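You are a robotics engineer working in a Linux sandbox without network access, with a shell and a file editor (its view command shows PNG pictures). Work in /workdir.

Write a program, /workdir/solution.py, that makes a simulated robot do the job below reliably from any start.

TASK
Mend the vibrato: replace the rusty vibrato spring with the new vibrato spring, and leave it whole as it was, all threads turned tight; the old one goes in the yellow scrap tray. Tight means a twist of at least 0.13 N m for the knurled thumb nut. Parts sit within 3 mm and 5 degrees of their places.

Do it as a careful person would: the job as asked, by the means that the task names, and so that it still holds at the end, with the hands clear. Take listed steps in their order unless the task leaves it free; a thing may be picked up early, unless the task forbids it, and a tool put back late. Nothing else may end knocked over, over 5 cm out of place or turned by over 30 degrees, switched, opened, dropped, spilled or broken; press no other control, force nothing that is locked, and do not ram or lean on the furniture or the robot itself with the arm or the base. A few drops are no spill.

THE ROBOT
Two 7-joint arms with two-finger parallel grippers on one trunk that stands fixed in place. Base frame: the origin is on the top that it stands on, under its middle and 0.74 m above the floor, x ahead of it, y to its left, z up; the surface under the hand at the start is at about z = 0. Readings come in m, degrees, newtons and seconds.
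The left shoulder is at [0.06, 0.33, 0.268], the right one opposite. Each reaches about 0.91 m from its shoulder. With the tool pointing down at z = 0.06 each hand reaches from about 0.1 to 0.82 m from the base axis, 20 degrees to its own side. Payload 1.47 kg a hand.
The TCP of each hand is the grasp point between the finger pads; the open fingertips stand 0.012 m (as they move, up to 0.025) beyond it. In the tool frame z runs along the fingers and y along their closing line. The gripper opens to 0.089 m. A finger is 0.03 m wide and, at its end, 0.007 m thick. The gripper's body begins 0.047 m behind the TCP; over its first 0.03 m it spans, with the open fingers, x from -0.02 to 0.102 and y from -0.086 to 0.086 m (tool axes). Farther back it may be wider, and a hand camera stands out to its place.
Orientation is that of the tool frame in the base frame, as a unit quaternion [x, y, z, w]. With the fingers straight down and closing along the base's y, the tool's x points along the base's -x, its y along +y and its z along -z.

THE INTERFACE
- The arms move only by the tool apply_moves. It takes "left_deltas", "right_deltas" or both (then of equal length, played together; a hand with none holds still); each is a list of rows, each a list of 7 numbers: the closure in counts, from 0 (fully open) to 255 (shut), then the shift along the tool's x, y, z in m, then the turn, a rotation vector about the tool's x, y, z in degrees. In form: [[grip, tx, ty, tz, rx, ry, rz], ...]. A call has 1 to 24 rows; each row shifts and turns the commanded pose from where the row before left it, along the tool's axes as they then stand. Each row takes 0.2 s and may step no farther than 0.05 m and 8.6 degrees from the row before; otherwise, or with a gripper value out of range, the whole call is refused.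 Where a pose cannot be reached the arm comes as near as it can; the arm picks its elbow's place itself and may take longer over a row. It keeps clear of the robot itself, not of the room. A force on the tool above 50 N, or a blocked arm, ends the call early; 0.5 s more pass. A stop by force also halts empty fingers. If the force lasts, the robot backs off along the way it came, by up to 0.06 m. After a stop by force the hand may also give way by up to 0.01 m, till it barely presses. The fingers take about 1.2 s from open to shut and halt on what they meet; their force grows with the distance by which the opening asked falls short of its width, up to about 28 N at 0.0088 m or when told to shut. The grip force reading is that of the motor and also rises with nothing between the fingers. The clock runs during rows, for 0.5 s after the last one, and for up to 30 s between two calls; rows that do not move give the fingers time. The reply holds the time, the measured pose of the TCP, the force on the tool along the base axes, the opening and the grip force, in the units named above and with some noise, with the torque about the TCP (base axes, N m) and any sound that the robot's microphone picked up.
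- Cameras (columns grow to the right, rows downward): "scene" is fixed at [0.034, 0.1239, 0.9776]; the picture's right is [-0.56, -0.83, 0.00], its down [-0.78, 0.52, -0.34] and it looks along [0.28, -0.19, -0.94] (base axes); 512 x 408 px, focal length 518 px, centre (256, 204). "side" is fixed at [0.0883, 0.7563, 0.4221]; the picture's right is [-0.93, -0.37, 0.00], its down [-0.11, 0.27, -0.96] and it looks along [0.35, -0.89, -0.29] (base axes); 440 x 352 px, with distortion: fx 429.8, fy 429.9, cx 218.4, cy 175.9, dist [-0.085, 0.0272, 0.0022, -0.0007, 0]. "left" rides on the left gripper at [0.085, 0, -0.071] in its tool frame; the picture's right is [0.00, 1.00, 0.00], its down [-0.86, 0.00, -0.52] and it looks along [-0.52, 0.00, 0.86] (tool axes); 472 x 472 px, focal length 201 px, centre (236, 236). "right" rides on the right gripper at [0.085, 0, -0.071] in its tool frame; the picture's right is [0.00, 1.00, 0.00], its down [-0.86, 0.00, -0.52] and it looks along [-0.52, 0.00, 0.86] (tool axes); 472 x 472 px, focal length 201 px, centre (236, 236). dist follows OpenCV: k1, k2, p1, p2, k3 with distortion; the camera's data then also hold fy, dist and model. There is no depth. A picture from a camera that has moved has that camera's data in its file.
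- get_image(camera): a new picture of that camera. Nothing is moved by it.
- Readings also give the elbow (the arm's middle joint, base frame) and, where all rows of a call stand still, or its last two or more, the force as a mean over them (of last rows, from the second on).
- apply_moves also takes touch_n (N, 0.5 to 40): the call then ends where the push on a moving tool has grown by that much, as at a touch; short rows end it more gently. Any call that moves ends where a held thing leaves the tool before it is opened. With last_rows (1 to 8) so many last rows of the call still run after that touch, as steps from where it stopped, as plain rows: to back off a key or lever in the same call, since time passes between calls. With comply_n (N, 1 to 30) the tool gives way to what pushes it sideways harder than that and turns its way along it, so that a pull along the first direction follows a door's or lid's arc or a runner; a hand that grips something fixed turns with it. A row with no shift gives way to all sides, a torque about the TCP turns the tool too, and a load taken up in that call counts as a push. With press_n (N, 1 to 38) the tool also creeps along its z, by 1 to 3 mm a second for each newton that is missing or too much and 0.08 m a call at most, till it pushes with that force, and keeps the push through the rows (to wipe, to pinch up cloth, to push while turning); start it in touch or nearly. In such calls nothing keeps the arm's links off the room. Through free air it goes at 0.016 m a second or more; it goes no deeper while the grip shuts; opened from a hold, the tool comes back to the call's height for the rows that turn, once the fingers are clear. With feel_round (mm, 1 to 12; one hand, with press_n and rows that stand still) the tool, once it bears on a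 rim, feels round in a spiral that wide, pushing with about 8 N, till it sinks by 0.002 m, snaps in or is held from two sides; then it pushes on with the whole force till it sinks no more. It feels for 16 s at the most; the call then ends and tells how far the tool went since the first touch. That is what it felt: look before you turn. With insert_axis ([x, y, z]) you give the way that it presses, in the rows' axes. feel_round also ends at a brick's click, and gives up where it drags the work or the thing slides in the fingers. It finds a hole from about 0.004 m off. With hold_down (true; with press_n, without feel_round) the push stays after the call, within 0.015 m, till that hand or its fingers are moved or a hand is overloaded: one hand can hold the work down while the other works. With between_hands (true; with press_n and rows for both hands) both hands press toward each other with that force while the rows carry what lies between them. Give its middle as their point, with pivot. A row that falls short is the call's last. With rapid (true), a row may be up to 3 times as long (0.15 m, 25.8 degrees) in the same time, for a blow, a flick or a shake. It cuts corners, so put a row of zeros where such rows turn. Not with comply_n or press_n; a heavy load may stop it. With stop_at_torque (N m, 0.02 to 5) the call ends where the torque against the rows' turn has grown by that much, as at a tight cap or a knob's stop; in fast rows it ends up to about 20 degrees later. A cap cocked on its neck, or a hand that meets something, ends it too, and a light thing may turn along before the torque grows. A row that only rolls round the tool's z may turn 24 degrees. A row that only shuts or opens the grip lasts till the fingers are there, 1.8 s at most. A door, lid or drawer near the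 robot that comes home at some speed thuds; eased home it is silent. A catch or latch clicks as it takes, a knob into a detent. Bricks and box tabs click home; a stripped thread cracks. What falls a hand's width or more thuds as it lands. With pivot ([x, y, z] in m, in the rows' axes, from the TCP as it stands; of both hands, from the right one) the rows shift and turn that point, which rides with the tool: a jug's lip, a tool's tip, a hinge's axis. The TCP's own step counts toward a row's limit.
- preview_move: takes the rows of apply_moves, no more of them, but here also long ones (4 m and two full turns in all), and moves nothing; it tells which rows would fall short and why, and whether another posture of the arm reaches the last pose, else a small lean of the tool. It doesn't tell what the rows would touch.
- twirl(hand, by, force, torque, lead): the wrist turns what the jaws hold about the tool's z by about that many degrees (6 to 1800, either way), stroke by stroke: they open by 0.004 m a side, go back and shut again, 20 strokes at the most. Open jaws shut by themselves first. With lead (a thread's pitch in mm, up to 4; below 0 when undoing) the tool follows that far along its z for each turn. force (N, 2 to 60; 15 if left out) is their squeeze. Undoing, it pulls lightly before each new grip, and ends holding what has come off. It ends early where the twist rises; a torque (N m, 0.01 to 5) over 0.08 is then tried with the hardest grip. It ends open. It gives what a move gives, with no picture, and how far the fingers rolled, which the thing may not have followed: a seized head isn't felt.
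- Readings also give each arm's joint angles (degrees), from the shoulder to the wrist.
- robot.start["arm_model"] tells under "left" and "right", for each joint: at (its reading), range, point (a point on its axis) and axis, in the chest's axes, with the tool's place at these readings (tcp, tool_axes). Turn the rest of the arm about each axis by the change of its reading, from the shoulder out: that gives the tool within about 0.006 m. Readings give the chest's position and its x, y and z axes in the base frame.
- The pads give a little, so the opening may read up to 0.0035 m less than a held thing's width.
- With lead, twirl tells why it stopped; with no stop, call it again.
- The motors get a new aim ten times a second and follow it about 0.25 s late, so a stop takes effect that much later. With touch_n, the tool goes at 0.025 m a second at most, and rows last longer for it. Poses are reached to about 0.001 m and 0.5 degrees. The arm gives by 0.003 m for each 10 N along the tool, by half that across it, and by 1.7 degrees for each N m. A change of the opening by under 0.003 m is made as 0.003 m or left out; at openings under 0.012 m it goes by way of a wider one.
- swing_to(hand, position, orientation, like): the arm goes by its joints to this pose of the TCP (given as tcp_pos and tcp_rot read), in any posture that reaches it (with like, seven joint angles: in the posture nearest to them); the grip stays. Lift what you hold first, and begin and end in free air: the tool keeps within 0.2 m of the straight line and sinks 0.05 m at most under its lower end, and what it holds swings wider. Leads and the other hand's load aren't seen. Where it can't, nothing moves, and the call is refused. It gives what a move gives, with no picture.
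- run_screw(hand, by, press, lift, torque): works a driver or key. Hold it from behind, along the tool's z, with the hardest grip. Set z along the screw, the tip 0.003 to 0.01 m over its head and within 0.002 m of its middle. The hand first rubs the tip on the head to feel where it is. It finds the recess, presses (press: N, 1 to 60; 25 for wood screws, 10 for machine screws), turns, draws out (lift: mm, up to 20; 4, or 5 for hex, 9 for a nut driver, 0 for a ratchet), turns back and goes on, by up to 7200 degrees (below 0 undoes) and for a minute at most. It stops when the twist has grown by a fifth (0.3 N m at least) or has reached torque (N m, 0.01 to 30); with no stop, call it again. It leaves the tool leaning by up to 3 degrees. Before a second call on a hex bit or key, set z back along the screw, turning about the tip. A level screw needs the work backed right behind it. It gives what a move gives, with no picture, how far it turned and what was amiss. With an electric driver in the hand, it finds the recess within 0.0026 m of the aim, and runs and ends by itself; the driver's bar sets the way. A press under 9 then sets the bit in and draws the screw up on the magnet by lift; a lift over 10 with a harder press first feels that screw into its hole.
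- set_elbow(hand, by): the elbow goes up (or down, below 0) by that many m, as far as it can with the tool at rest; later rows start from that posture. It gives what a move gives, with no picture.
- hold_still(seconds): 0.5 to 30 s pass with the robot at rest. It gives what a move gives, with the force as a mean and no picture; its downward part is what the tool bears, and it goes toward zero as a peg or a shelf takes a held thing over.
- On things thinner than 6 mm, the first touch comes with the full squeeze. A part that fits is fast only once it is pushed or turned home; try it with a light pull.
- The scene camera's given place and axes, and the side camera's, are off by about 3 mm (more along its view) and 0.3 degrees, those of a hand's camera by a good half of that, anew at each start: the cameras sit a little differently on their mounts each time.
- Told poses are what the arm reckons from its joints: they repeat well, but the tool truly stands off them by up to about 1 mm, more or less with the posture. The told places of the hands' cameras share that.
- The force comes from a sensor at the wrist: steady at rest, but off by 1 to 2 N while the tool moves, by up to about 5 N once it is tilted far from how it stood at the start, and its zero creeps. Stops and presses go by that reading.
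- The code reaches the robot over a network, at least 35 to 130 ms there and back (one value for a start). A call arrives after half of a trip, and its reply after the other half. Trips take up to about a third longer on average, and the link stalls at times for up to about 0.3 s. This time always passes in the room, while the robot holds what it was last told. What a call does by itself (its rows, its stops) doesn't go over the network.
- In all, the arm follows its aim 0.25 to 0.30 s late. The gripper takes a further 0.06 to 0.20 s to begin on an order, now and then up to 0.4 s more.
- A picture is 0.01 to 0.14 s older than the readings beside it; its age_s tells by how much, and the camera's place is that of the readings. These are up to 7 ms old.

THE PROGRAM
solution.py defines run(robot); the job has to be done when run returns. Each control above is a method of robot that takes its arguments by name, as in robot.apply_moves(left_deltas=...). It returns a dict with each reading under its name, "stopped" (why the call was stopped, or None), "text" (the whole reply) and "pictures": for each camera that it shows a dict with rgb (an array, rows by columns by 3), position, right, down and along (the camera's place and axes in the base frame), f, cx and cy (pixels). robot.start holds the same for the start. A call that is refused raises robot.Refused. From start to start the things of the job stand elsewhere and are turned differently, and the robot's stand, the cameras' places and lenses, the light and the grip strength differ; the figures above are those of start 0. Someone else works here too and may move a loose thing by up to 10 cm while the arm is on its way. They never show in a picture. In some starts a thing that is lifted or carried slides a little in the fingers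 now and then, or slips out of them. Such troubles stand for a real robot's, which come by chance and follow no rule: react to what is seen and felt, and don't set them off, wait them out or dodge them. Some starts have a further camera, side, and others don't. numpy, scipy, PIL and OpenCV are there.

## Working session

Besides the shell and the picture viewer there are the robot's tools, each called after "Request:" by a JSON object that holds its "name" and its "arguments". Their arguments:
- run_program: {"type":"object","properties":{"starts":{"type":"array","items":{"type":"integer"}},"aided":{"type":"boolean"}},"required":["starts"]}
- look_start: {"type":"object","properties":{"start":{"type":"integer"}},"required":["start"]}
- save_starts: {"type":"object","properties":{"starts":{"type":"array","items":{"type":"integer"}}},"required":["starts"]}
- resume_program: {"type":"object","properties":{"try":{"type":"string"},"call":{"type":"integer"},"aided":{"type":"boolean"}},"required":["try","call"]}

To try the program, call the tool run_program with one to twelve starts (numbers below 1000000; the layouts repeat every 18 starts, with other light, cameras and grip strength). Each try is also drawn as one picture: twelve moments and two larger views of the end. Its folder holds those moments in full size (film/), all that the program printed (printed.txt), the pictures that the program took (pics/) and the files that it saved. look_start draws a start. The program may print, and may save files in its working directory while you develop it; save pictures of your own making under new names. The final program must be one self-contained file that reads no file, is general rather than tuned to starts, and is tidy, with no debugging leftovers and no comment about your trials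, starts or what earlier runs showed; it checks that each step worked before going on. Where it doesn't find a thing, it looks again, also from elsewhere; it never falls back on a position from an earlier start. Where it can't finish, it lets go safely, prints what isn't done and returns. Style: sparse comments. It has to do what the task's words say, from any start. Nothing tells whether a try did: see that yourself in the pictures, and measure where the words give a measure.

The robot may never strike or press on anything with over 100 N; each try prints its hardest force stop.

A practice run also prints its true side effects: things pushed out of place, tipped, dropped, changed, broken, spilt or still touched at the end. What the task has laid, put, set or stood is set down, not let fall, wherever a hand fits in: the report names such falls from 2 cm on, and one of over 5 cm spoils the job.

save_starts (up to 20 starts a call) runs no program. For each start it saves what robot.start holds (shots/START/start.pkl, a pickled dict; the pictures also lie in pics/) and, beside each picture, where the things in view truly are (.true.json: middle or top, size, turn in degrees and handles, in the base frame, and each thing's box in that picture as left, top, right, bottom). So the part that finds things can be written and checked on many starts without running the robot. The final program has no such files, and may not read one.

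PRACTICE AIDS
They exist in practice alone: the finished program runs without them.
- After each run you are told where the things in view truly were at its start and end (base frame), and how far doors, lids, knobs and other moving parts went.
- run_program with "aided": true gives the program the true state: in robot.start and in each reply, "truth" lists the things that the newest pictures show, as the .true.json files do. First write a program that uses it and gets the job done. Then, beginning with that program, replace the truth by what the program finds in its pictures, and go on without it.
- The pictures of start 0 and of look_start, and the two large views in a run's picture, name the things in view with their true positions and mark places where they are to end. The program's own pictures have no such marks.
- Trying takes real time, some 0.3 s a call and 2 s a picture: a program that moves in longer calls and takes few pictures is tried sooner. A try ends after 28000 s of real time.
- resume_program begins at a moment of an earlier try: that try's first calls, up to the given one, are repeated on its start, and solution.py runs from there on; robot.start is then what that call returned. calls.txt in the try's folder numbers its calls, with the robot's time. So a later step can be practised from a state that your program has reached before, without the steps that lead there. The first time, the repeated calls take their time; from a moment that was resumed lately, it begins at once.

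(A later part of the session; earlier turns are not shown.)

```bash
cd /workdir; ls; wc -l src/* final.py solution.py dev/*; cat dev/build.sh
```

```text
a.png
b.png
c.png
dev
final.py
m_left0.png
m_left1.png
m_scene0.png
m_scene1.png
pics
runs
shots
solution.py
src
start0
tab.py
v.png
   137 src/a_head.py
   303 src/b_vision.py
   189 src/c_hand.py
   448 src/d_job.py
  1077 final.py
  1141 solution.py
    68 dev/base.py
     1 dev/build.sh
     1 dev/cal.pkl
    33 dev/col.py
    17 dev/crops.py
    22 dev/e1.py
    13 dev/e2.py
     9 dev/e3.py
    19 dev/e4.py
    53 dev/e5.py
    29 dev/e6.py
    57 dev/hand0.py
    16 dev/lib.py
    10 dev/maps.py
    14 dev/mont.py
    15 dev/o1.py
    13 dev/o2.py
     8 dev/t1.py
    19 dev/t2.py
    11 dev/t3.py
    18 dev/t4.py
    20 dev/t5.py
    64 dev/tail.py
    17 dev/tri.py
  3842 total
cd /workdir; cat src/*.py > final.py; cat final.py "$@" > solution.py; python -c "import ast;ast.parse(open('solution.py').read())" && wc -l final.py
```

```bash
cd /workdir; cat src/a_head.py src/b_vision.py
```

```text
"""Replace the rusty spring of a guitar vibrato and put the vibrato together again."""
from dataclasses import dataclass

import cv2
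import numpy as np
from scipy.spatial.transform import Rotation

UP = np.array([0.0, 0.0, 1.0])
BOARD_Z, BLOCK_Z, PLATE_Z, STUD_Z, TRAY_Z = 0.012, 0.029, 0.034, 0.084, 0.016
CRUISE_Z = 0.132    # at this height of the TCP a held part clears the stud
TIP = 0.025         # from the TCP to the tips of the nearly shut fingers


class Setback(Exception):
    """A step went wrong, but another attempt may mend it."""


class Unfinished(Exception):
    """The job cannot go on."""


# ---------------------------------------------------------------- geometry

def flat(point, z=0.0):
    return np.array([point[0], point[1], z])


def gap(a, b):
    return float(np.hypot(a[0] - b[0], a[1] - b[1]))


def wrap(angle):
    return (angle + 180) % 360 - 180


def ramp(value, low, high):
    return np.clip((value - low) / (high - low), 0, 1)


def bearing(vector):
    return float(np.degrees(np.arctan2(vector[1], vector[0])))


def direction(heading, lean=90.0):
    heading, lean = np.radians(heading), np.radians(lean)
    return np.array([np.sin(lean) * np.cos(heading), np.sin(lean) * np.sin(heading), np.cos(lean)])


def turned(points, angle):
    c, s = np.cos(np.radians(angle)), np.sin(np.radians(angle))
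    return np.asarray(points, float) @ np.array([[c, s, 0], [-s, c, 0], [0, 0, 1]])


def inside(points, x0, x1, y0, y1):
    return (points[..., 0] > x0) & (points[..., 0] < x1) & (points[..., 1] > y0) & (points[..., 1] < y1)


def grid_round(centre, half, z, cell=0.002):
    span = np.arange(-round(half / cell), round(half / cell) + 1) * cell
    x, y = np.meshgrid(centre[0] + span, centre[1] + span, indexing="ij")
    return np.stack([x, y, np.full_like(x, z)], -1)


def polygon(corners, z, spacing=0.003):
    """Points and tangents along a closed outline."""
    corners = np.array([[x, y, z] for x, y in corners])
    points, tangents = [], []
    for a, b in zip(corners, np.roll(corners, -1, axis=0)):
        length = np.linalg.norm(b - a)
        share = np.arange(spacing, length - spacing / 2, spacing) / length
        points.append(a + share[:, None] * (b - a))
        tangents.append(np.tile((b - a) / length, (len(share), 1)))
    return np.vstack(points), np.vstack(tangents)


def rectangle(x0, x1, y0, y1, z, spacing=0.003):
    return polygon([(x0, y0), (x1, y0), (x1, y1), (x0, y1)], z, spacing)


def circle(centre, radius, axis=UP, count=24):
    u = np.cross(axis, [0.6, 0.8, 0.0] if abs(axis[2]) > 0.7 else UP)
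    u = u / np.linalg.norm(u)
    angle = np.linspace(0, 2 * np.pi, count, endpoint=False)[:, None]
    spokes = np.cos(angle) * u + np.sin(angle) * np.cross(axis, u)
    return centre + radius * spokes, np.cross(axis, spokes)


def joined(*curves):
    return tuple(np.vstack(column) for column in zip(*curves))


def climb(score, start, steps, halvings=4):
    """Pattern search for the nearest maximum."""
    best, steps = np.array(start, float), np.array(steps, float)
    top = score(best)
    for _ in range(halvings):
        for _ in range(12):
            before = top
            for step in np.diag(steps)[steps > 0]:
                for trial in (best + step, best - step):
                    value = score(trial)
                    if value > top:
                        best, top = trial, value
                        break
            if top == before:
                break
        steps = steps / 2
    return best, float(top)


@dataclass
class Frame:
    """A place and a turn about the vertical."""
    origin: np.ndarray
    angle: float

    def at(self, local):
        return self.origin + turned(local, self.angle)

    def local(self, points):
        return turned(np.asarray(points) - self.origin, -self.angle)


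@dataclass
class Pose:
    """A pose of the tool: at tilt 0 it points down, and a positive tilt lowers its camera."""
    position: np.ndarray
    yaw: float
    tilt: float = 0.0

    @property
    def rotation(self):
        return Rotation.from_euler("ZY", [self.yaw, 180 - self.tilt], degrees=True)

    def at_height(self, z):
        return Pose(flat(self.position, z), self.yaw, self.tilt)


# ---------------------------------------------------------------- vision

class View:
    """A picture with its camera."""

    def __init__(self, picture):
        self.f, self.middle = picture["f"], np.array([picture["cx"], picture["cy"]]) - 0.5
        self.eye = np.array(picture["position"], float)
        self.axes = np.array([picture[key] for key in ("right", "down", "along")])
        rgb = cv2.GaussianBlur(picture["rgb"].astype(np.float32), (0, 0), 0.7) + 3
        self.root = np.sqrt(rgb)
        self.warm = np.log(rgb[..., 0] / rgb[..., 1])
        self.yellow = np.log(rgb[..., 1] / rgb[..., 2])
        self.maps = {}

    def project(self, points):
        q = (points - self.eye) @ self.axes.T
        return q[..., :2] / np.maximum(q[..., 2:], 1e-3) * self.f + self.middle

    def pixel_size(self, point):
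        return float((point - self.eye) @ self.axes[2] / self.f)

    @staticmethod
    def read(image, pixels):
        return cv2.remap(image, np.asarray(pixels, np.float32), None, cv2.INTER_LINEAR)

    def colour(self, material):
        """How much each pixel looks like the material, from 0 to 1."""
        if material not in self.maps:
            self.maps[material] = material(self).astype(np.float32)
        return self.maps[material]

    def plan(self, material, grid):
        return self.read(self.colour(material), self.project(grid))

    def beside(self, image, points, tangents, offsets):
        """Samples of the image to the sides of a curve, at offsets in pixels."""
        here = self.project(points)
        along = self.project(points + 1e-4 * tangents) - here
        normal = along[:, ::-1] * [1, -1] / (np.linalg.norm(along, axis=1, keepdims=True) + 1e-9)
        return self.read(image, here + np.array(offsets)[:, None, None] * normal)

    def edge(self, points, tangents, reach=1.0):
        """How clear an edge the picture has along a curve, from 0 to 1."""
        a, b = self.beside(self.root, points, tangents, (-reach, reach))
        step = np.linalg.norm(a - b, axis=-1)
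        return float(np.mean(step / (step + 2.0)))


def brass(view):
    return ramp(view.yellow, 0.55, 0.85) * ramp(view.warm, 0.85, 0.65)


def fibre(view):
    return ramp(view.warm, 0.45, 0.85) * ramp(view.warm - view.yellow, 0.1, 0.4)


def rust(view):
    return ramp(view.warm, 0.25, 0.42) * ramp(view.warm, 0.9, 0.7) * ramp(view.yellow - view.warm, 0.55, 0.25)


def wood(view):
    return ramp(view.warm + view.yellow, 0.35, 0.55) * ramp(view.yellow, 0.85, 0.7) * ramp(view.warm, 0.6, 0.45)


def yellow(view):
    return ramp(view.yellow, 0.65, 0.9) * ramp(view.warm, 0.7, 0.55)


def colourless(view):
    return ramp(view.yellow, 0.45, 0.35) * ramp(view.warm, 0.35, 0.25)


def chrome(view):
    blue = view.root[..., 2]
    ground = cv2.medianBlur((blue * 15).astype(np.uint8), 61) / 15
    return ramp(blue - ground, 0.5, 1.5) * colourless(view)


def bright_wire(view):
    thin = cv2.morphologyEx(view.root[..., 2], cv2.MORPH_TOPHAT, np.ones((9, 9), np.uint8))
    return ramp(thin, 0.4, 1.0) * colourless(view)


def match(view, material, pattern, centre, half, z, angles=range(0, 360, 5)):
    """Best place and turn of a pattern of weighted boxes, as seen from above."""
    reach = max(np.hypot(max(-x0, x1), max(-y0, y1)) for x0, x1, y0, y1, _ in pattern)
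    grid, window = grid_round(centre, half, z), grid_round((0, 0), reach, 0)
    plan = view.plan(material, grid)
    best = (None, -np.inf)
    for angle in angles:
        local, kernel = turned(window, -angle), np.zeros(window.shape[:2], np.float32)
        for *bounds, weight in pattern:
            kernel[inside(local, *bounds)] = weight
        scores = cv2.filter2D(plan, -1, kernel / kernel.clip(0).sum(), borderType=cv2.BORDER_CONSTANT)
        if scores.max() > best[1]:
            best = (Frame(flat(grid[np.unravel_index(scores.argmax(), scores.shape)]), angle), float(scores.max()))
    return best


def fit_edges(score, start, steps):
    """Climbs an edge score, first with a wide reach, then with a narrow one."""
    steps = np.array(steps, float)
    for reach, share, halvings in ((4.0, 1, 2), (2.0, 1 / 3, 2), (1.0, 1 / 6, 4)):
        start, quality = climb(lambda pose: score(pose, reach), start, steps * share, halvings)
    return start, quality


# The vibrato's frame has its origin under the stud and its y along the handle.
BLOCK_EDGES = joined(rectangle(-0.0242, 0.0958, -0.08, 0.08, BLOCK_Z),
                     rectangle(0.0263, 0.0698, -0.0118, 0.0158, PLATE_Z, 0.0012))
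BLOCK_PATTERN = [(-0.05, 0.122, -0.106, 0.106, -0.5), (-0.036, 0.108, -0.048, 0.048, 1),
                 (-0.002, 0.074, -0.092, 0.092, 1), (-0.024, 0.096, -0.08, 0.08, 1),
                 (-0.014, 0.086, -0.068, 0.054, -0.7)]
TRAY_PATTERN = [(-0.065, 0.065, -0.057, 0.057, -1), (-0.05, 0.05, -0.0425, 0.0425, 1)]


def block_edge(view, pose, reach=1.0):
    points, tangents = BLOCK_EDGES
    return view.edge(flat(pose) + turned(points, pose[2]), turned(tangents, pose[2]), reach)


def fit_block(view, guess):
    pose, quality = fit_edges(lambda p, reach: block_edge(view, p, reach),
                              [*guess.origin[:2], guess.angle], [0.003, 0.003, 1.5])
    return Frame(flat(pose), wrap(pose[2])), quality


@dataclass
class Sighting:
    """Where a part is: the middle of its bore, its lean from upright and the heading of lean or handle."""
    centre: np.ndarray
    lean: float = 0.0
    heading: float = 0.0
    quality: float = 0.0


@dataclass(eq=False)
class Part:
    name: str
    radius: float
    height: float
    seat: float     # height of its underside on the stud
    bite: float     # how far the fingertips reach past its middle
    squeeze: float  # the opening asked to hold it

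    @property
    def top(self):
        return self.seat + self.height


@dataclass(eq=False)
class Ring(Part):
    material: object
    bore: float

    def spots(self, views, centre, half, heights):
        """Places where a patch of the part's colour and size shows, the clearest first."""
        distance = np.linalg.norm(grid_round((0, 0), self.radius + 0.014, 0), axis=-1)
        disc, round_it = distance < self.radius, abs(distance - self.radius - 0.0105) < 0.0035
        kernel = (disc / disc.sum() - round_it / round_it.sum()).astype(np.float32)
        grids = np.array([grid_round(centre, half + 0.02, z) for z in heights])
        scores = np.array([cv2.filter2D(np.min([view.plan(self.material, grid) for view in views], 0), -1, kernel)
                           for grid in grids])
        scores[np.linalg.norm(flat(centre)[:2] - grids[..., :2], axis=-1) > half] = 0
        while scores.max() > 0.15:
            spot = grids[np.unravel_index(scores.argmax(), scores.shape)]
            scores[np.linalg.norm(grids[..., :2] - spot[:2], axis=-1) < 0.02] = 0
            yield Sighting(spot)

    def overlap(self, view, near):
        """Makes a function that tells how well the part's outline covers its colour in the picture."""
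        scale = view.pixel_size(near)
        half = int((0.024 + self.radius) / scale)
        corner = np.round(view.project(near)) - half
        span = np.arange(2 * half + 1)
        patch = view.read(view.colour(self.material), np.stack(np.meshgrid(span, span), -1) + corner)
        hole, margin = (cv2.getStructuringElement(cv2.MORPH_ELLIPSE, (2 * int(size / scale) + 3,) * 2)
                        for size in (self.bore, 0.003))
        patch = cv2.morphologyEx(patch, cv2.MORPH_CLOSE, hole)

        def share(centre, axis):
            rim = circle(centre, self.radius, axis)[0]
            rims = view.project(np.vstack([rim + axis * self.height / 2, rim - axis * self.height / 2]))
            hull = cv2.convexHull(((rims - corner) * 16).astype(np.int32))
            shape = cv2.fillConvexPoly(np.zeros(patch.shape, np.uint8), hull, 255, cv2.LINE_AA, 4)
            covered, around = shape / np.float32(255), cv2.dilate(shape, margin) / np.float32(255)
            both = (patch * covered).sum()
            return both / (covered.sum() + (patch * around).sum() - both + 1)

        return share

    def fit_outline(self, views, near, starts, turn_steps, bonus=lambda centre, axis: 0):
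        shares = [self.overlap(view, near) for view in views]

        def score(pose):
            axis = direction(pose[4], pose[3])
            return np.mean([share(pose[:3], axis) for share in shares]) + bonus(pose[:3], axis)

        steps = np.array([0.003, 0.003, 0.004, *turn_steps])
        rough = max((climb(score, [*near, *start], steps, 1) for start in starts), key=lambda fit: fit[1])
        pose, quality = climb(score, rough[0], steps / 2, 3)
        axis = direction(pose[4], pose[3])
        axis = axis if axis[2] >= 0 else -axis
        return Sighting(pose[:3], float(np.degrees(np.arccos(axis[2]))), bearing(axis), quality)

    def rim_edge(self, view, centre, axis=UP):
        axis = axis * np.sign(axis @ (view.eye - centre)) * self.height / 2
        near, far, axis = centre + axis, centre - axis, axis / np.linalg.norm(axis)
        points, tangents = circle(far, self.radius, axis, 48)
        facing = (points - far) @ (view.eye - far) > self.radius ** 2
        return view.edge(*joined(circle(near, self.radius, axis, 48), circle(near, self.bore, axis),
                                 (points[facing], tangents[facing])))

    def sharpen(self, views, seen, turn_step):
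        def score(pose):
            return np.mean([self.rim_edge(view, pose[:3], direction(pose[4], pose[3])) for view in views])

        pose, edge = climb(score, [*seen.centre, seen.lean, seen.heading], [0.0006, 0.0006, 0.0012, turn_step, turn_step])
        return Sighting(pose[:3], abs(pose[3]), pose[4], seen.quality), edge

    def examine(self, views, guess):
        upright = self.fit_outline(views, guess.centre, [(0, 0)], (0, 0))
        starts = [(90, h) for h in range(0, 180, 30)] + [(30, h) for h in range(0, 360, 90)]
        leaning = self.fit_outline(views, upright.centre, starts, (12, 15))
        (upright, upright_edge), (leaning, leaning_edge) = self.sharpen(views, upright, 0), self.sharpen(views, leaning, 3)
        leans = leaning.lean > 12 and leaning.quality + 2 * leaning_edge > upright.quality + 2 * upright_edge + 0.06
        seen = leaning if leans else upright
        return seen if seen.quality > 0.55 else None


class Coil(Ring):
    """A bright spring, known by its top turn when it stands and by its bands when it lies."""

    def top_turn(self, view, centre):
        points, tangents = circle(centre + UP * 0.011, 0.0094, UP, 48)
        side = 0.0024 / view.pixel_size(centre)
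        a, middle, b = view.beside(view.root[..., 2], points, tangents, (-side, 0, side))
        ridge = (middle - (a + b) / 2).reshape(12, 4).mean(1)
        return float(np.mean(ridge / (np.abs(ridge) + 0.7)))

    def bands(self, view, centre, axis):
        along, angle = np.meshgrid(np.linspace(-0.011, 0.011, 23), np.radians(np.linspace(-60, 60, 9)))
        along, angle, sideways = along.reshape(-1, 1), angle.reshape(-1, 1), np.cross(axis, UP)
        points = centre + along * axis + 0.01 * (np.sin(angle) * sideways + np.cos(angle) * UP)
        wire = np.cos(angle) * sideways - np.sin(angle) * UP
        steps = np.array([0.0011 * wire, -0.0011 * wire, 0.0011 * axis + 0 * wire, -0.0011 * axis + 0 * wire])
        grey = view.read(view.root[..., 2], view.project(points + steps))
        change = np.abs(grey[::2] - grey[1::2])
        with_wire, across_wire = np.mean(change / (change + 1), axis=1)
        return float(across_wire - with_wire)

    def examine(self, views, guess):
        def ring(centre):
            return np.mean([self.top_turn(view, centre) for view in views])

        def banded(centre, axis):
            return np.mean([self.bands(view, centre, axis) for view in views])

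        rough = self.fit_outline(views, guess.centre, [(0, 0)], (0, 0))
        shifts = np.mgrid[-4:5:2, -4:5:2, -9:10:3].reshape(3, -1).T * 0.001
        starts = sorted(rough.centre + shifts, key=ring)[-4:]
        centre, clear = max((climb(ring, start, [0.001, 0.001, 0.002]) for start in starts), key=lambda fit: fit[1])
        if clear > 0.55 and rough.quality > 0.35:
            return Sighting(centre, quality=clear)
        lying = self.fit_outline(views, rough.centre, [(90, h) for h in range(0, 180, 30)], (0, 15), banded)
        return lying if lying.quality > 0.55 and banded(lying.centre, direction(lying.heading)) > 0.12 else None


class Lever(Part):
    """The vibrato arm; its frame has its origin in the stud's hole and its x along the handle."""
    OUTLINE = [(-0.048, 0.009), (0.009, 0.0125), (0.013, 0.009), (0.013, 0.006), (0.133, 0.008)]
    EDGES = joined(polygon(OUTLINE + [(x, -y) for x, y in OUTLINE[::-1]], 0.003),
                   circle(np.array([0, 0, 0.005]), 0.0033, UP, 40),
                   circle(np.array([-0.038, 0, 0.005]), 0.0028, UP, 30))
    PATTERN = [(-0.06, 0.145, -0.021, 0.021, -0.5), (-0.05, 0.014, -0.013, 0.013, 0), (0, 0.136, -0.01, 0.01, 0),
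               (-0.047, 0.012, -0.009, 0.009, 1), (0.012, 0.132, -0.006, 0.006, 1)]

    def spots(self, views, centre, half, heights):
        for z in heights[::2]:
            frame, score = match(views[0], chrome, self.PATTERN, centre, half + 0.14, z + 0.005, range(0, 360, 4))
            if score > 0.25:
                yield Sighting(flat(frame.origin, z), 0, frame.angle)

    def examine(self, views, guess):
        def score(pose, reach):
            turn = Rotation.from_euler("ZY", pose[3:], degrees=True).as_matrix().T
            return np.mean([view.edge(pose[:3] + self.EDGES[0] @ turn, self.EDGES[1] @ turn, reach) for view in views])

        steps = [0.003, 0.003, 0.003, 1.5, 2]
        starts = [guess.centre + along * direction(guess.heading) for along in (0, -0.005, 0.005)]
        pose, quality = max((fit_edges(score, [*start, guess.heading, 0], steps) for start in starts),
                            key=lambda fit: fit[1])
        return Sighting(pose[:3], abs(pose[4]), pose[3], quality) if quality > 0.33 else None


OLD_SPRING = Ring("rusty spring", 0.011, 0.025, 0.036, 0.002, 0.0, rust, 0.0077)
NEW_SPRING = Coil("new spring", 0.011, 0.025, 0.036, 0.002, 0.0, bright_wire, 0.0077)
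ARM = Lever("vibrato arm", 0.011, 0.010, 0.061, 0.004, 0.0)
WASHER = Ring("washer", 0.0131, 0.003, 0.071, 0.0045, 0.016, fibre, 0.0035)
NUT = Ring("thumb nut", 0.0105, 0.011, 0.074, 0.004, 0.0, brass, 0.0033)
```

```bash
cd /workdir; cat src/c_hand.py dev/tail.py
```

```text
# ---------------------------------------------------------------- hands

def rows_between(start, turn, goal, closure, stride, arc):
    """Rows that lead from a position and rotation to a pose, turning by 'turn' about the vertical."""
    position, rotation = start
    rest = (rotation.inv() * Rotation.from_euler("z", -turn, degrees=True) * goal.rotation).as_rotvec()
    shift = goal.position - position
    count = int(max(1, np.ceil(np.linalg.norm(shift) / stride), np.ceil((abs(turn) + np.degrees(np.linalg.norm(rest))) / arc)))
    stages = [Rotation.from_euler("z", turn * share, degrees=True) * rotation * Rotation.from_rotvec(rest * share)
              for share in np.linspace(0, 1, count + 1)]
    return [[closure, *a.inv().apply(shift / count).tolist(), *(a.inv() * b).as_rotvec(degrees=True).tolist()]
            for a, b in zip(stages, stages[1:])]


def gripper_points(opening):
    """Points on the outside of the gripper, in the tool frame."""
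    half = opening / 2
    fingers = [(x, side * (half + out), z) for x in (-0.015, 0, 0.015) for side in (-1, 1)
               for out, z in ((0, TIP), (0.009, TIP), (0.016, 0.012), (0.024, -0.015), (0.04, -0.035))]
    body = [(x, y, z) for y in np.linspace(-0.05, 0.05, 9) for x, z in ((-0.022, -0.047), (0.022, -0.047), (-0.045, -0.1))]
    camera = [(x, y, -0.047) for x in np.linspace(0.04, 0.105, 7) for y in (-0.02, -0.007, 0.007, 0.02)]
    return np.array(fingers + body + camera + [(-0.06, 0, -0.2)])


class Hand:
    def __init__(self, robot, name):
        self.robot, self.name, self.side = robot, name, 1 if name == "left" else -1
        self.column = flat(robot.start["arm_model"][name]["point"][0])
        self.lens_error = np.zeros(3)
        self.closure, self.resting = 0, False
        self.held, self.offset, self.upright_tilt, self.handle = None, None, 0.0, 0.0
        self.reply = robot.start
        self.adopt_pose()

    def reading(self, key):
        return np.array(self.reply[f"{self.name}_{key}"])

    @property
    def position(self):
        return self.reading("tcp_pos")

    @property
    def rotation(self):
        return Rotation.from_quat(self.reading("tcp_rot"))

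    def easy_yaw(self, point):
        """The yaw at which the wrist is in the middle of its range."""
        return self.side * 180 + bearing(point - self.column)

    def pose(self, position, yaw, tilt=0.0):
        easy = self.easy_yaw(position)
        return Pose(np.array(position, float), easy + wrap(yaw - easy), tilt)

    def adopt_pose(self):
        """Takes the measured pose as the commanded one."""
        self.aim = (self.position, self.rotation)
        rough = self.easy_yaw(self.position) + self.side * self.reading("joint angles")[6]
        yaw = rough + wrap(bearing(self.rotation.apply([0, 1, 0])) - 90 - rough)
        ahead = self.rotation.apply([0, 0, 1])
        self.goal = Pose(self.position, yaw, float(np.degrees(np.arctan2(ahead @ direction(yaw), -ahead[2]))))

    def accept(self, reply):
        self.reply, self.resting = reply, False
        if self.held and ("left the tool" in (reply["stopped"] or "") or self.reading("opening") < 0.018):
            name, self.held = self.held.name, None
            self.adopt_pose()
            raise Setback(f"the {name} slipped out of the fingers")
        return reply["stopped"]

    def play(self, rows, **options):
        return self.accept(self.robot.apply_moves(**{f"{self.name}_deltas": rows}, **options))

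    def move(self, goal, stride=0.04, **options):
        """Moves in a straight line; tells whether something stopped it."""
        rows = rows_between(self.aim, goal.yaw - self.goal.yaw, goal, self.closure, stride, 8.4)
        for first in range(0, len(rows), 24):
            if self.play(rows[first:first + 24], **options):
                self.adopt_pose()
                return True
        error, twist = self.position - goal.position, (goal.rotation.inv() * self.rotation).as_rotvec()
        if np.linalg.norm(error) > 0.002 or np.linalg.norm(twist) > 0.03:
            self.adopt_pose()
        else:
            self.aim = (goal.position + 0.3 * error, goal.rotation * Rotation.from_rotvec(0.3 * twist))
            self.goal = goal
        return False

    def reach(self, goal, tolerance=0.003, stride=0.04):
        for _ in range(5):
            if self.move(goal, stride):
                raise Setback(f"the {self.name} hand was stopped: {self.reply['stopped']}")
            if gap(self.position, goal.position) < tolerance and abs(self.position[2] - goal.position[2]) < 0.002:
                return
        if np.linalg.norm(self.position - goal.position) > 0.003:
            raise Setback(f"the {self.name} hand fell short")

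    def rise(self, z=CRUISE_Z, stride=0.02):
        if self.position[2] < z - 0.003:
            self.move(self.goal.at_height(z), stride)

    def route(self, goal):
        """Poses on the way to a goal at cruising height, round the arm's own column."""
        start, way = flat(self.goal.position), flat(goal.position - self.goal.position)
        share = (self.column - start) @ way / (way @ way + 1e-9)
        outward = start + share * way - self.column
        if 0.1 < share < 0.9 and np.linalg.norm(outward) < 0.2:
            point = self.column + 0.25 * direction(np.clip(bearing(outward), -60, 60))
            z = max(self.goal.position[2], goal.position[2])
            return [Pose(flat(point, z), (self.goal.yaw + goal.yaw) / 2, goal.tilt), goal]
        return [goal]

    def travel(self, goal, tolerance=0.003):
        self.rise()
        for stage in self.route(goal):
            self.reach(stage, tolerance)

    def can_reach(self, goal):
        start, yaw, rows = self.aim, self.goal.yaw, []
        for stage in [self.goal.at_height(max(CRUISE_Z, self.goal.position[2])), *self.route(goal.at_height(CRUISE_Z)), goal]:
            rows += rows_between(start, stage.yaw - yaw, stage, self.closure, 0.3, 45)
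            start, yaw = (stage.position, stage.rotation), stage.yaw
        return "short" not in self.robot.preview_move(**{f"{self.name}_deltas": rows[:24]})["text"]

    def lower(self, goal, force=3.0):
        """Goes down gently to a pose; tells whether it touched something first."""
        return self.move(goal, 0.002, touch_n=force)

    def approach(self, goal, margin, force=3.0):
        """Comes straight down, aims finely at 'margin' over the goal and goes on by touch."""
        over = goal.at_height(min(goal.position[2] + margin, CRUISE_Z))
        if self.move(over, 0.005, touch_n=force):
            return True
        self.reach(over, 0.0004)
        return self.lower(goal, force)

    def set_opening(self, opening, wait=True):
        self.closure = float(np.interp(opening, [0, 0.008, 0.0188, 0.03, 0.054, 0.0888], [255, 230, 200, 170, 100, 0]))
        if wait:
            self.play([[self.closure, 0, 0, 0, 0, 0, 0]])

    def grip(self, part, centre, upright_tilt=0.0):
        self.set_opening(part.squeeze)
        if not 2 * part.radius - 0.003 < self.reading("opening") < 2 * part.radius + 0.008:
            raise Setback(f"the grip missed the {part.name}")
        self.held, self.upright_tilt = part, upright_tilt
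        self.offset = self.rotation.inv().apply(centre - self.position) * [1, 0, 1]

    def release(self):
        width, self.held = self.reading("opening"), None
        self.set_opening(width + 0.012)

    def carrying(self, centre, yaw, tilt=0.0):
        """The pose that brings the middle of the held part to a point."""
        return self.pose(centre - Pose(centre, yaw, tilt).rotation.apply(self.offset), yaw, tilt)

    def feel_for_hole(self):
        self.play([[self.closure, 0, 0, 0, 0, 0, 0]] * 2, press_n=8, feel_round=4)
        self.adopt_pose()

    def twirl(self, by, **options):
        self.held = None
        self.accept(self.robot.twirl(hand=self.name, by=by, force=20, lead=float(np.sign(by)), **options))
        self.adopt_pose()
        return self.reply["stopped"] or ""

    def look(self):
        view = View(self.robot.get_image(camera=self.name)["pictures"][self.name])
        view.eye -= self.rotation.apply(self.lens_error)
        return view

    def resting_pose(self):
        return self.pose([0.3, 0.45 * self.side, 0.3], 150 * self.side)

    def unfold(self):
        """Swings the arm to its resting place, in a plain posture."""
        goal = self.resting_pose()
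        self.accept(self.robot.swing_to(hand=self.name, position=goal.position.tolist(),
                                        orientation=goal.rotation.as_quat().tolist(), like=[-20, -45, 0, 135, 0, 88, -10]))
        self.adopt_pose()
        self.resting = True

    def rest(self):
        if not self.resting:
            self.rise(0.17, 0.04)
            for stage in self.route(self.resting_pose()):
                self.move(stage)
            self.resting = True



# ======== development only
import pickle, time as _time, traceback
np.set_printoptions(suppress=True, precision=4, linewidth=200)
_LOG = open('log.txt', 'w')
def log(*a): print(*a, file=_LOG, flush=True)
_print = print
def print(*a):
    log('PRINT', *a); _print('%.0f' % Spy.t, *a)
class Spy:
    T = {}; n = 0; t = 0; tag = ''
    def __init__(s, robot): s.r = robot; s.start = robot.start; s.Refused = robot.Refused
    def __getattr__(s, name):
        def f(**k):
            r = getattr(s.r, name)(**k); Spy.n += 1
            if r.get('truth'): Spy.T = {t['name']: t for t in r['truth']}
            if name == 'get_image':
                p = r['pictures'][k['camera']]; nm = '%03d_%s' % (Spy.n, k['camera'])
                pickle.dump((p, r.get('truth'), {}), open(nm + '.pkl', 'wb')); log(Spy.n, '   pic', nm)
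            elif name == 'preview_move':
                if 'short' in r['text']: log(Spy.n, '   preview', r['text'][:130])
            else:
                h = k.get('hand') or ('left' if 'left_deltas' in k else 'right'); Spy.t = r['time_s']
                ex = [l[:110] for l in r['text'].split('\n') if not l.startswith(('left_', 'right_', 'chest', 'time_s', 'left joints', 'right joints', 'stopped', 'stops so far'))]
                o = {a: b for a, b in k.items() if a in ('touch_n', 'press_n', 'by')}
                log(Spy.n, '  ', h[0], r['time_s'], name[:5], len(k.get(h + '_deltas', [])), o or '', r[h + '_tcp_pos'], 'F', r[h + '_contact_force'], 'op', r[h + '_opening'], 'J', [int(j) for j in r[h + '_joint angles']], (r['stopped'] or '')[:85], ex or '')
            return r
        return f
KEY = {NUT: 'knurled thumb nut', WASHER: 'fibre washer', ARM: 'vibrato arm', OLD_SPRING: 'rusty vibrato spring', NEW_SPRING: 'new vibrato spring'}
def truth(part):
    t = Spy.T.get(KEY[part])
    if not t: return None
    c = np.array(t['centre'])
    if part is ARM: c = c + 0.043 * direction(t['yaw'])
    return c, t['yaw'], t['tilt']
def _show(x):
    if isinstance(x, (Hand, Part)): return x.name
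    if isinstance(x, tuple): return [_show(i) for i in x]
    if isinstance(x, Sighting): return 'S(%s lean %.0f head %.1f q %.2f)' % (x.centre, x.lean, x.heading, x.quality)
    if isinstance(x, Pose): return 'P(%s %.0f %.0f)' % (x.position, x.yaw, x.tilt)
    if isinstance(x, (View, list)): return ''
    if isinstance(x, float): return round(x, 4)
    return x
def _wrap(name):
    f = getattr(Job, name)
    def g(self, *a, **k):
        if name not in ('choose', 'register', 'stack_height', 'find_tray'): log('>', name, *[_show(x) for x in a])
        r = f(self, *a, **k); ex = ''
        if name == 'inspect':
            t = truth(a[1]); ex = t and ('truth', t, 'err', r and ((r.centre - t[0]) * 1e3).round(1))
        if name in ('register', 'calibrate', 'find_block'):
            t = Spy.T.get('vibrato tailpiece'); ex = (self.block.origin, round(self.block.angle, 2), t and (t['centre'], t['yaw']))
            if name == 'calibrate': ex += (a[0].lens_error * 1e3,)
            if name == 'register' and a[0].held and truth(a[0].held):
                h = a[0]; t = truth(h.held); ex += ('in hand', (h.rotation.inv().apply(t[0] - h.position) * 1e3).round(1), t[1:], 'thought', (h.offset * 1e3).round(1))
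        if name == 'find_tray': t = Spy.T.get('yellow scrap tray'); ex = (self.tray, t and (t['centre'], t['yaw']))
        if r is not None or ex: log('<', name, _show(r), ex)
        return r
    setattr(Job, name, g)
for _n in 'find_block calibrate register find_tray inspect choose grasp take_from_stud set_down stack_height seat put_on_stud tighten recover'.split(): _wrap(_n)
def run(robot):
    try: Job(Spy(robot)).run()
    except Exception: log(traceback.format_exc()); raise
```

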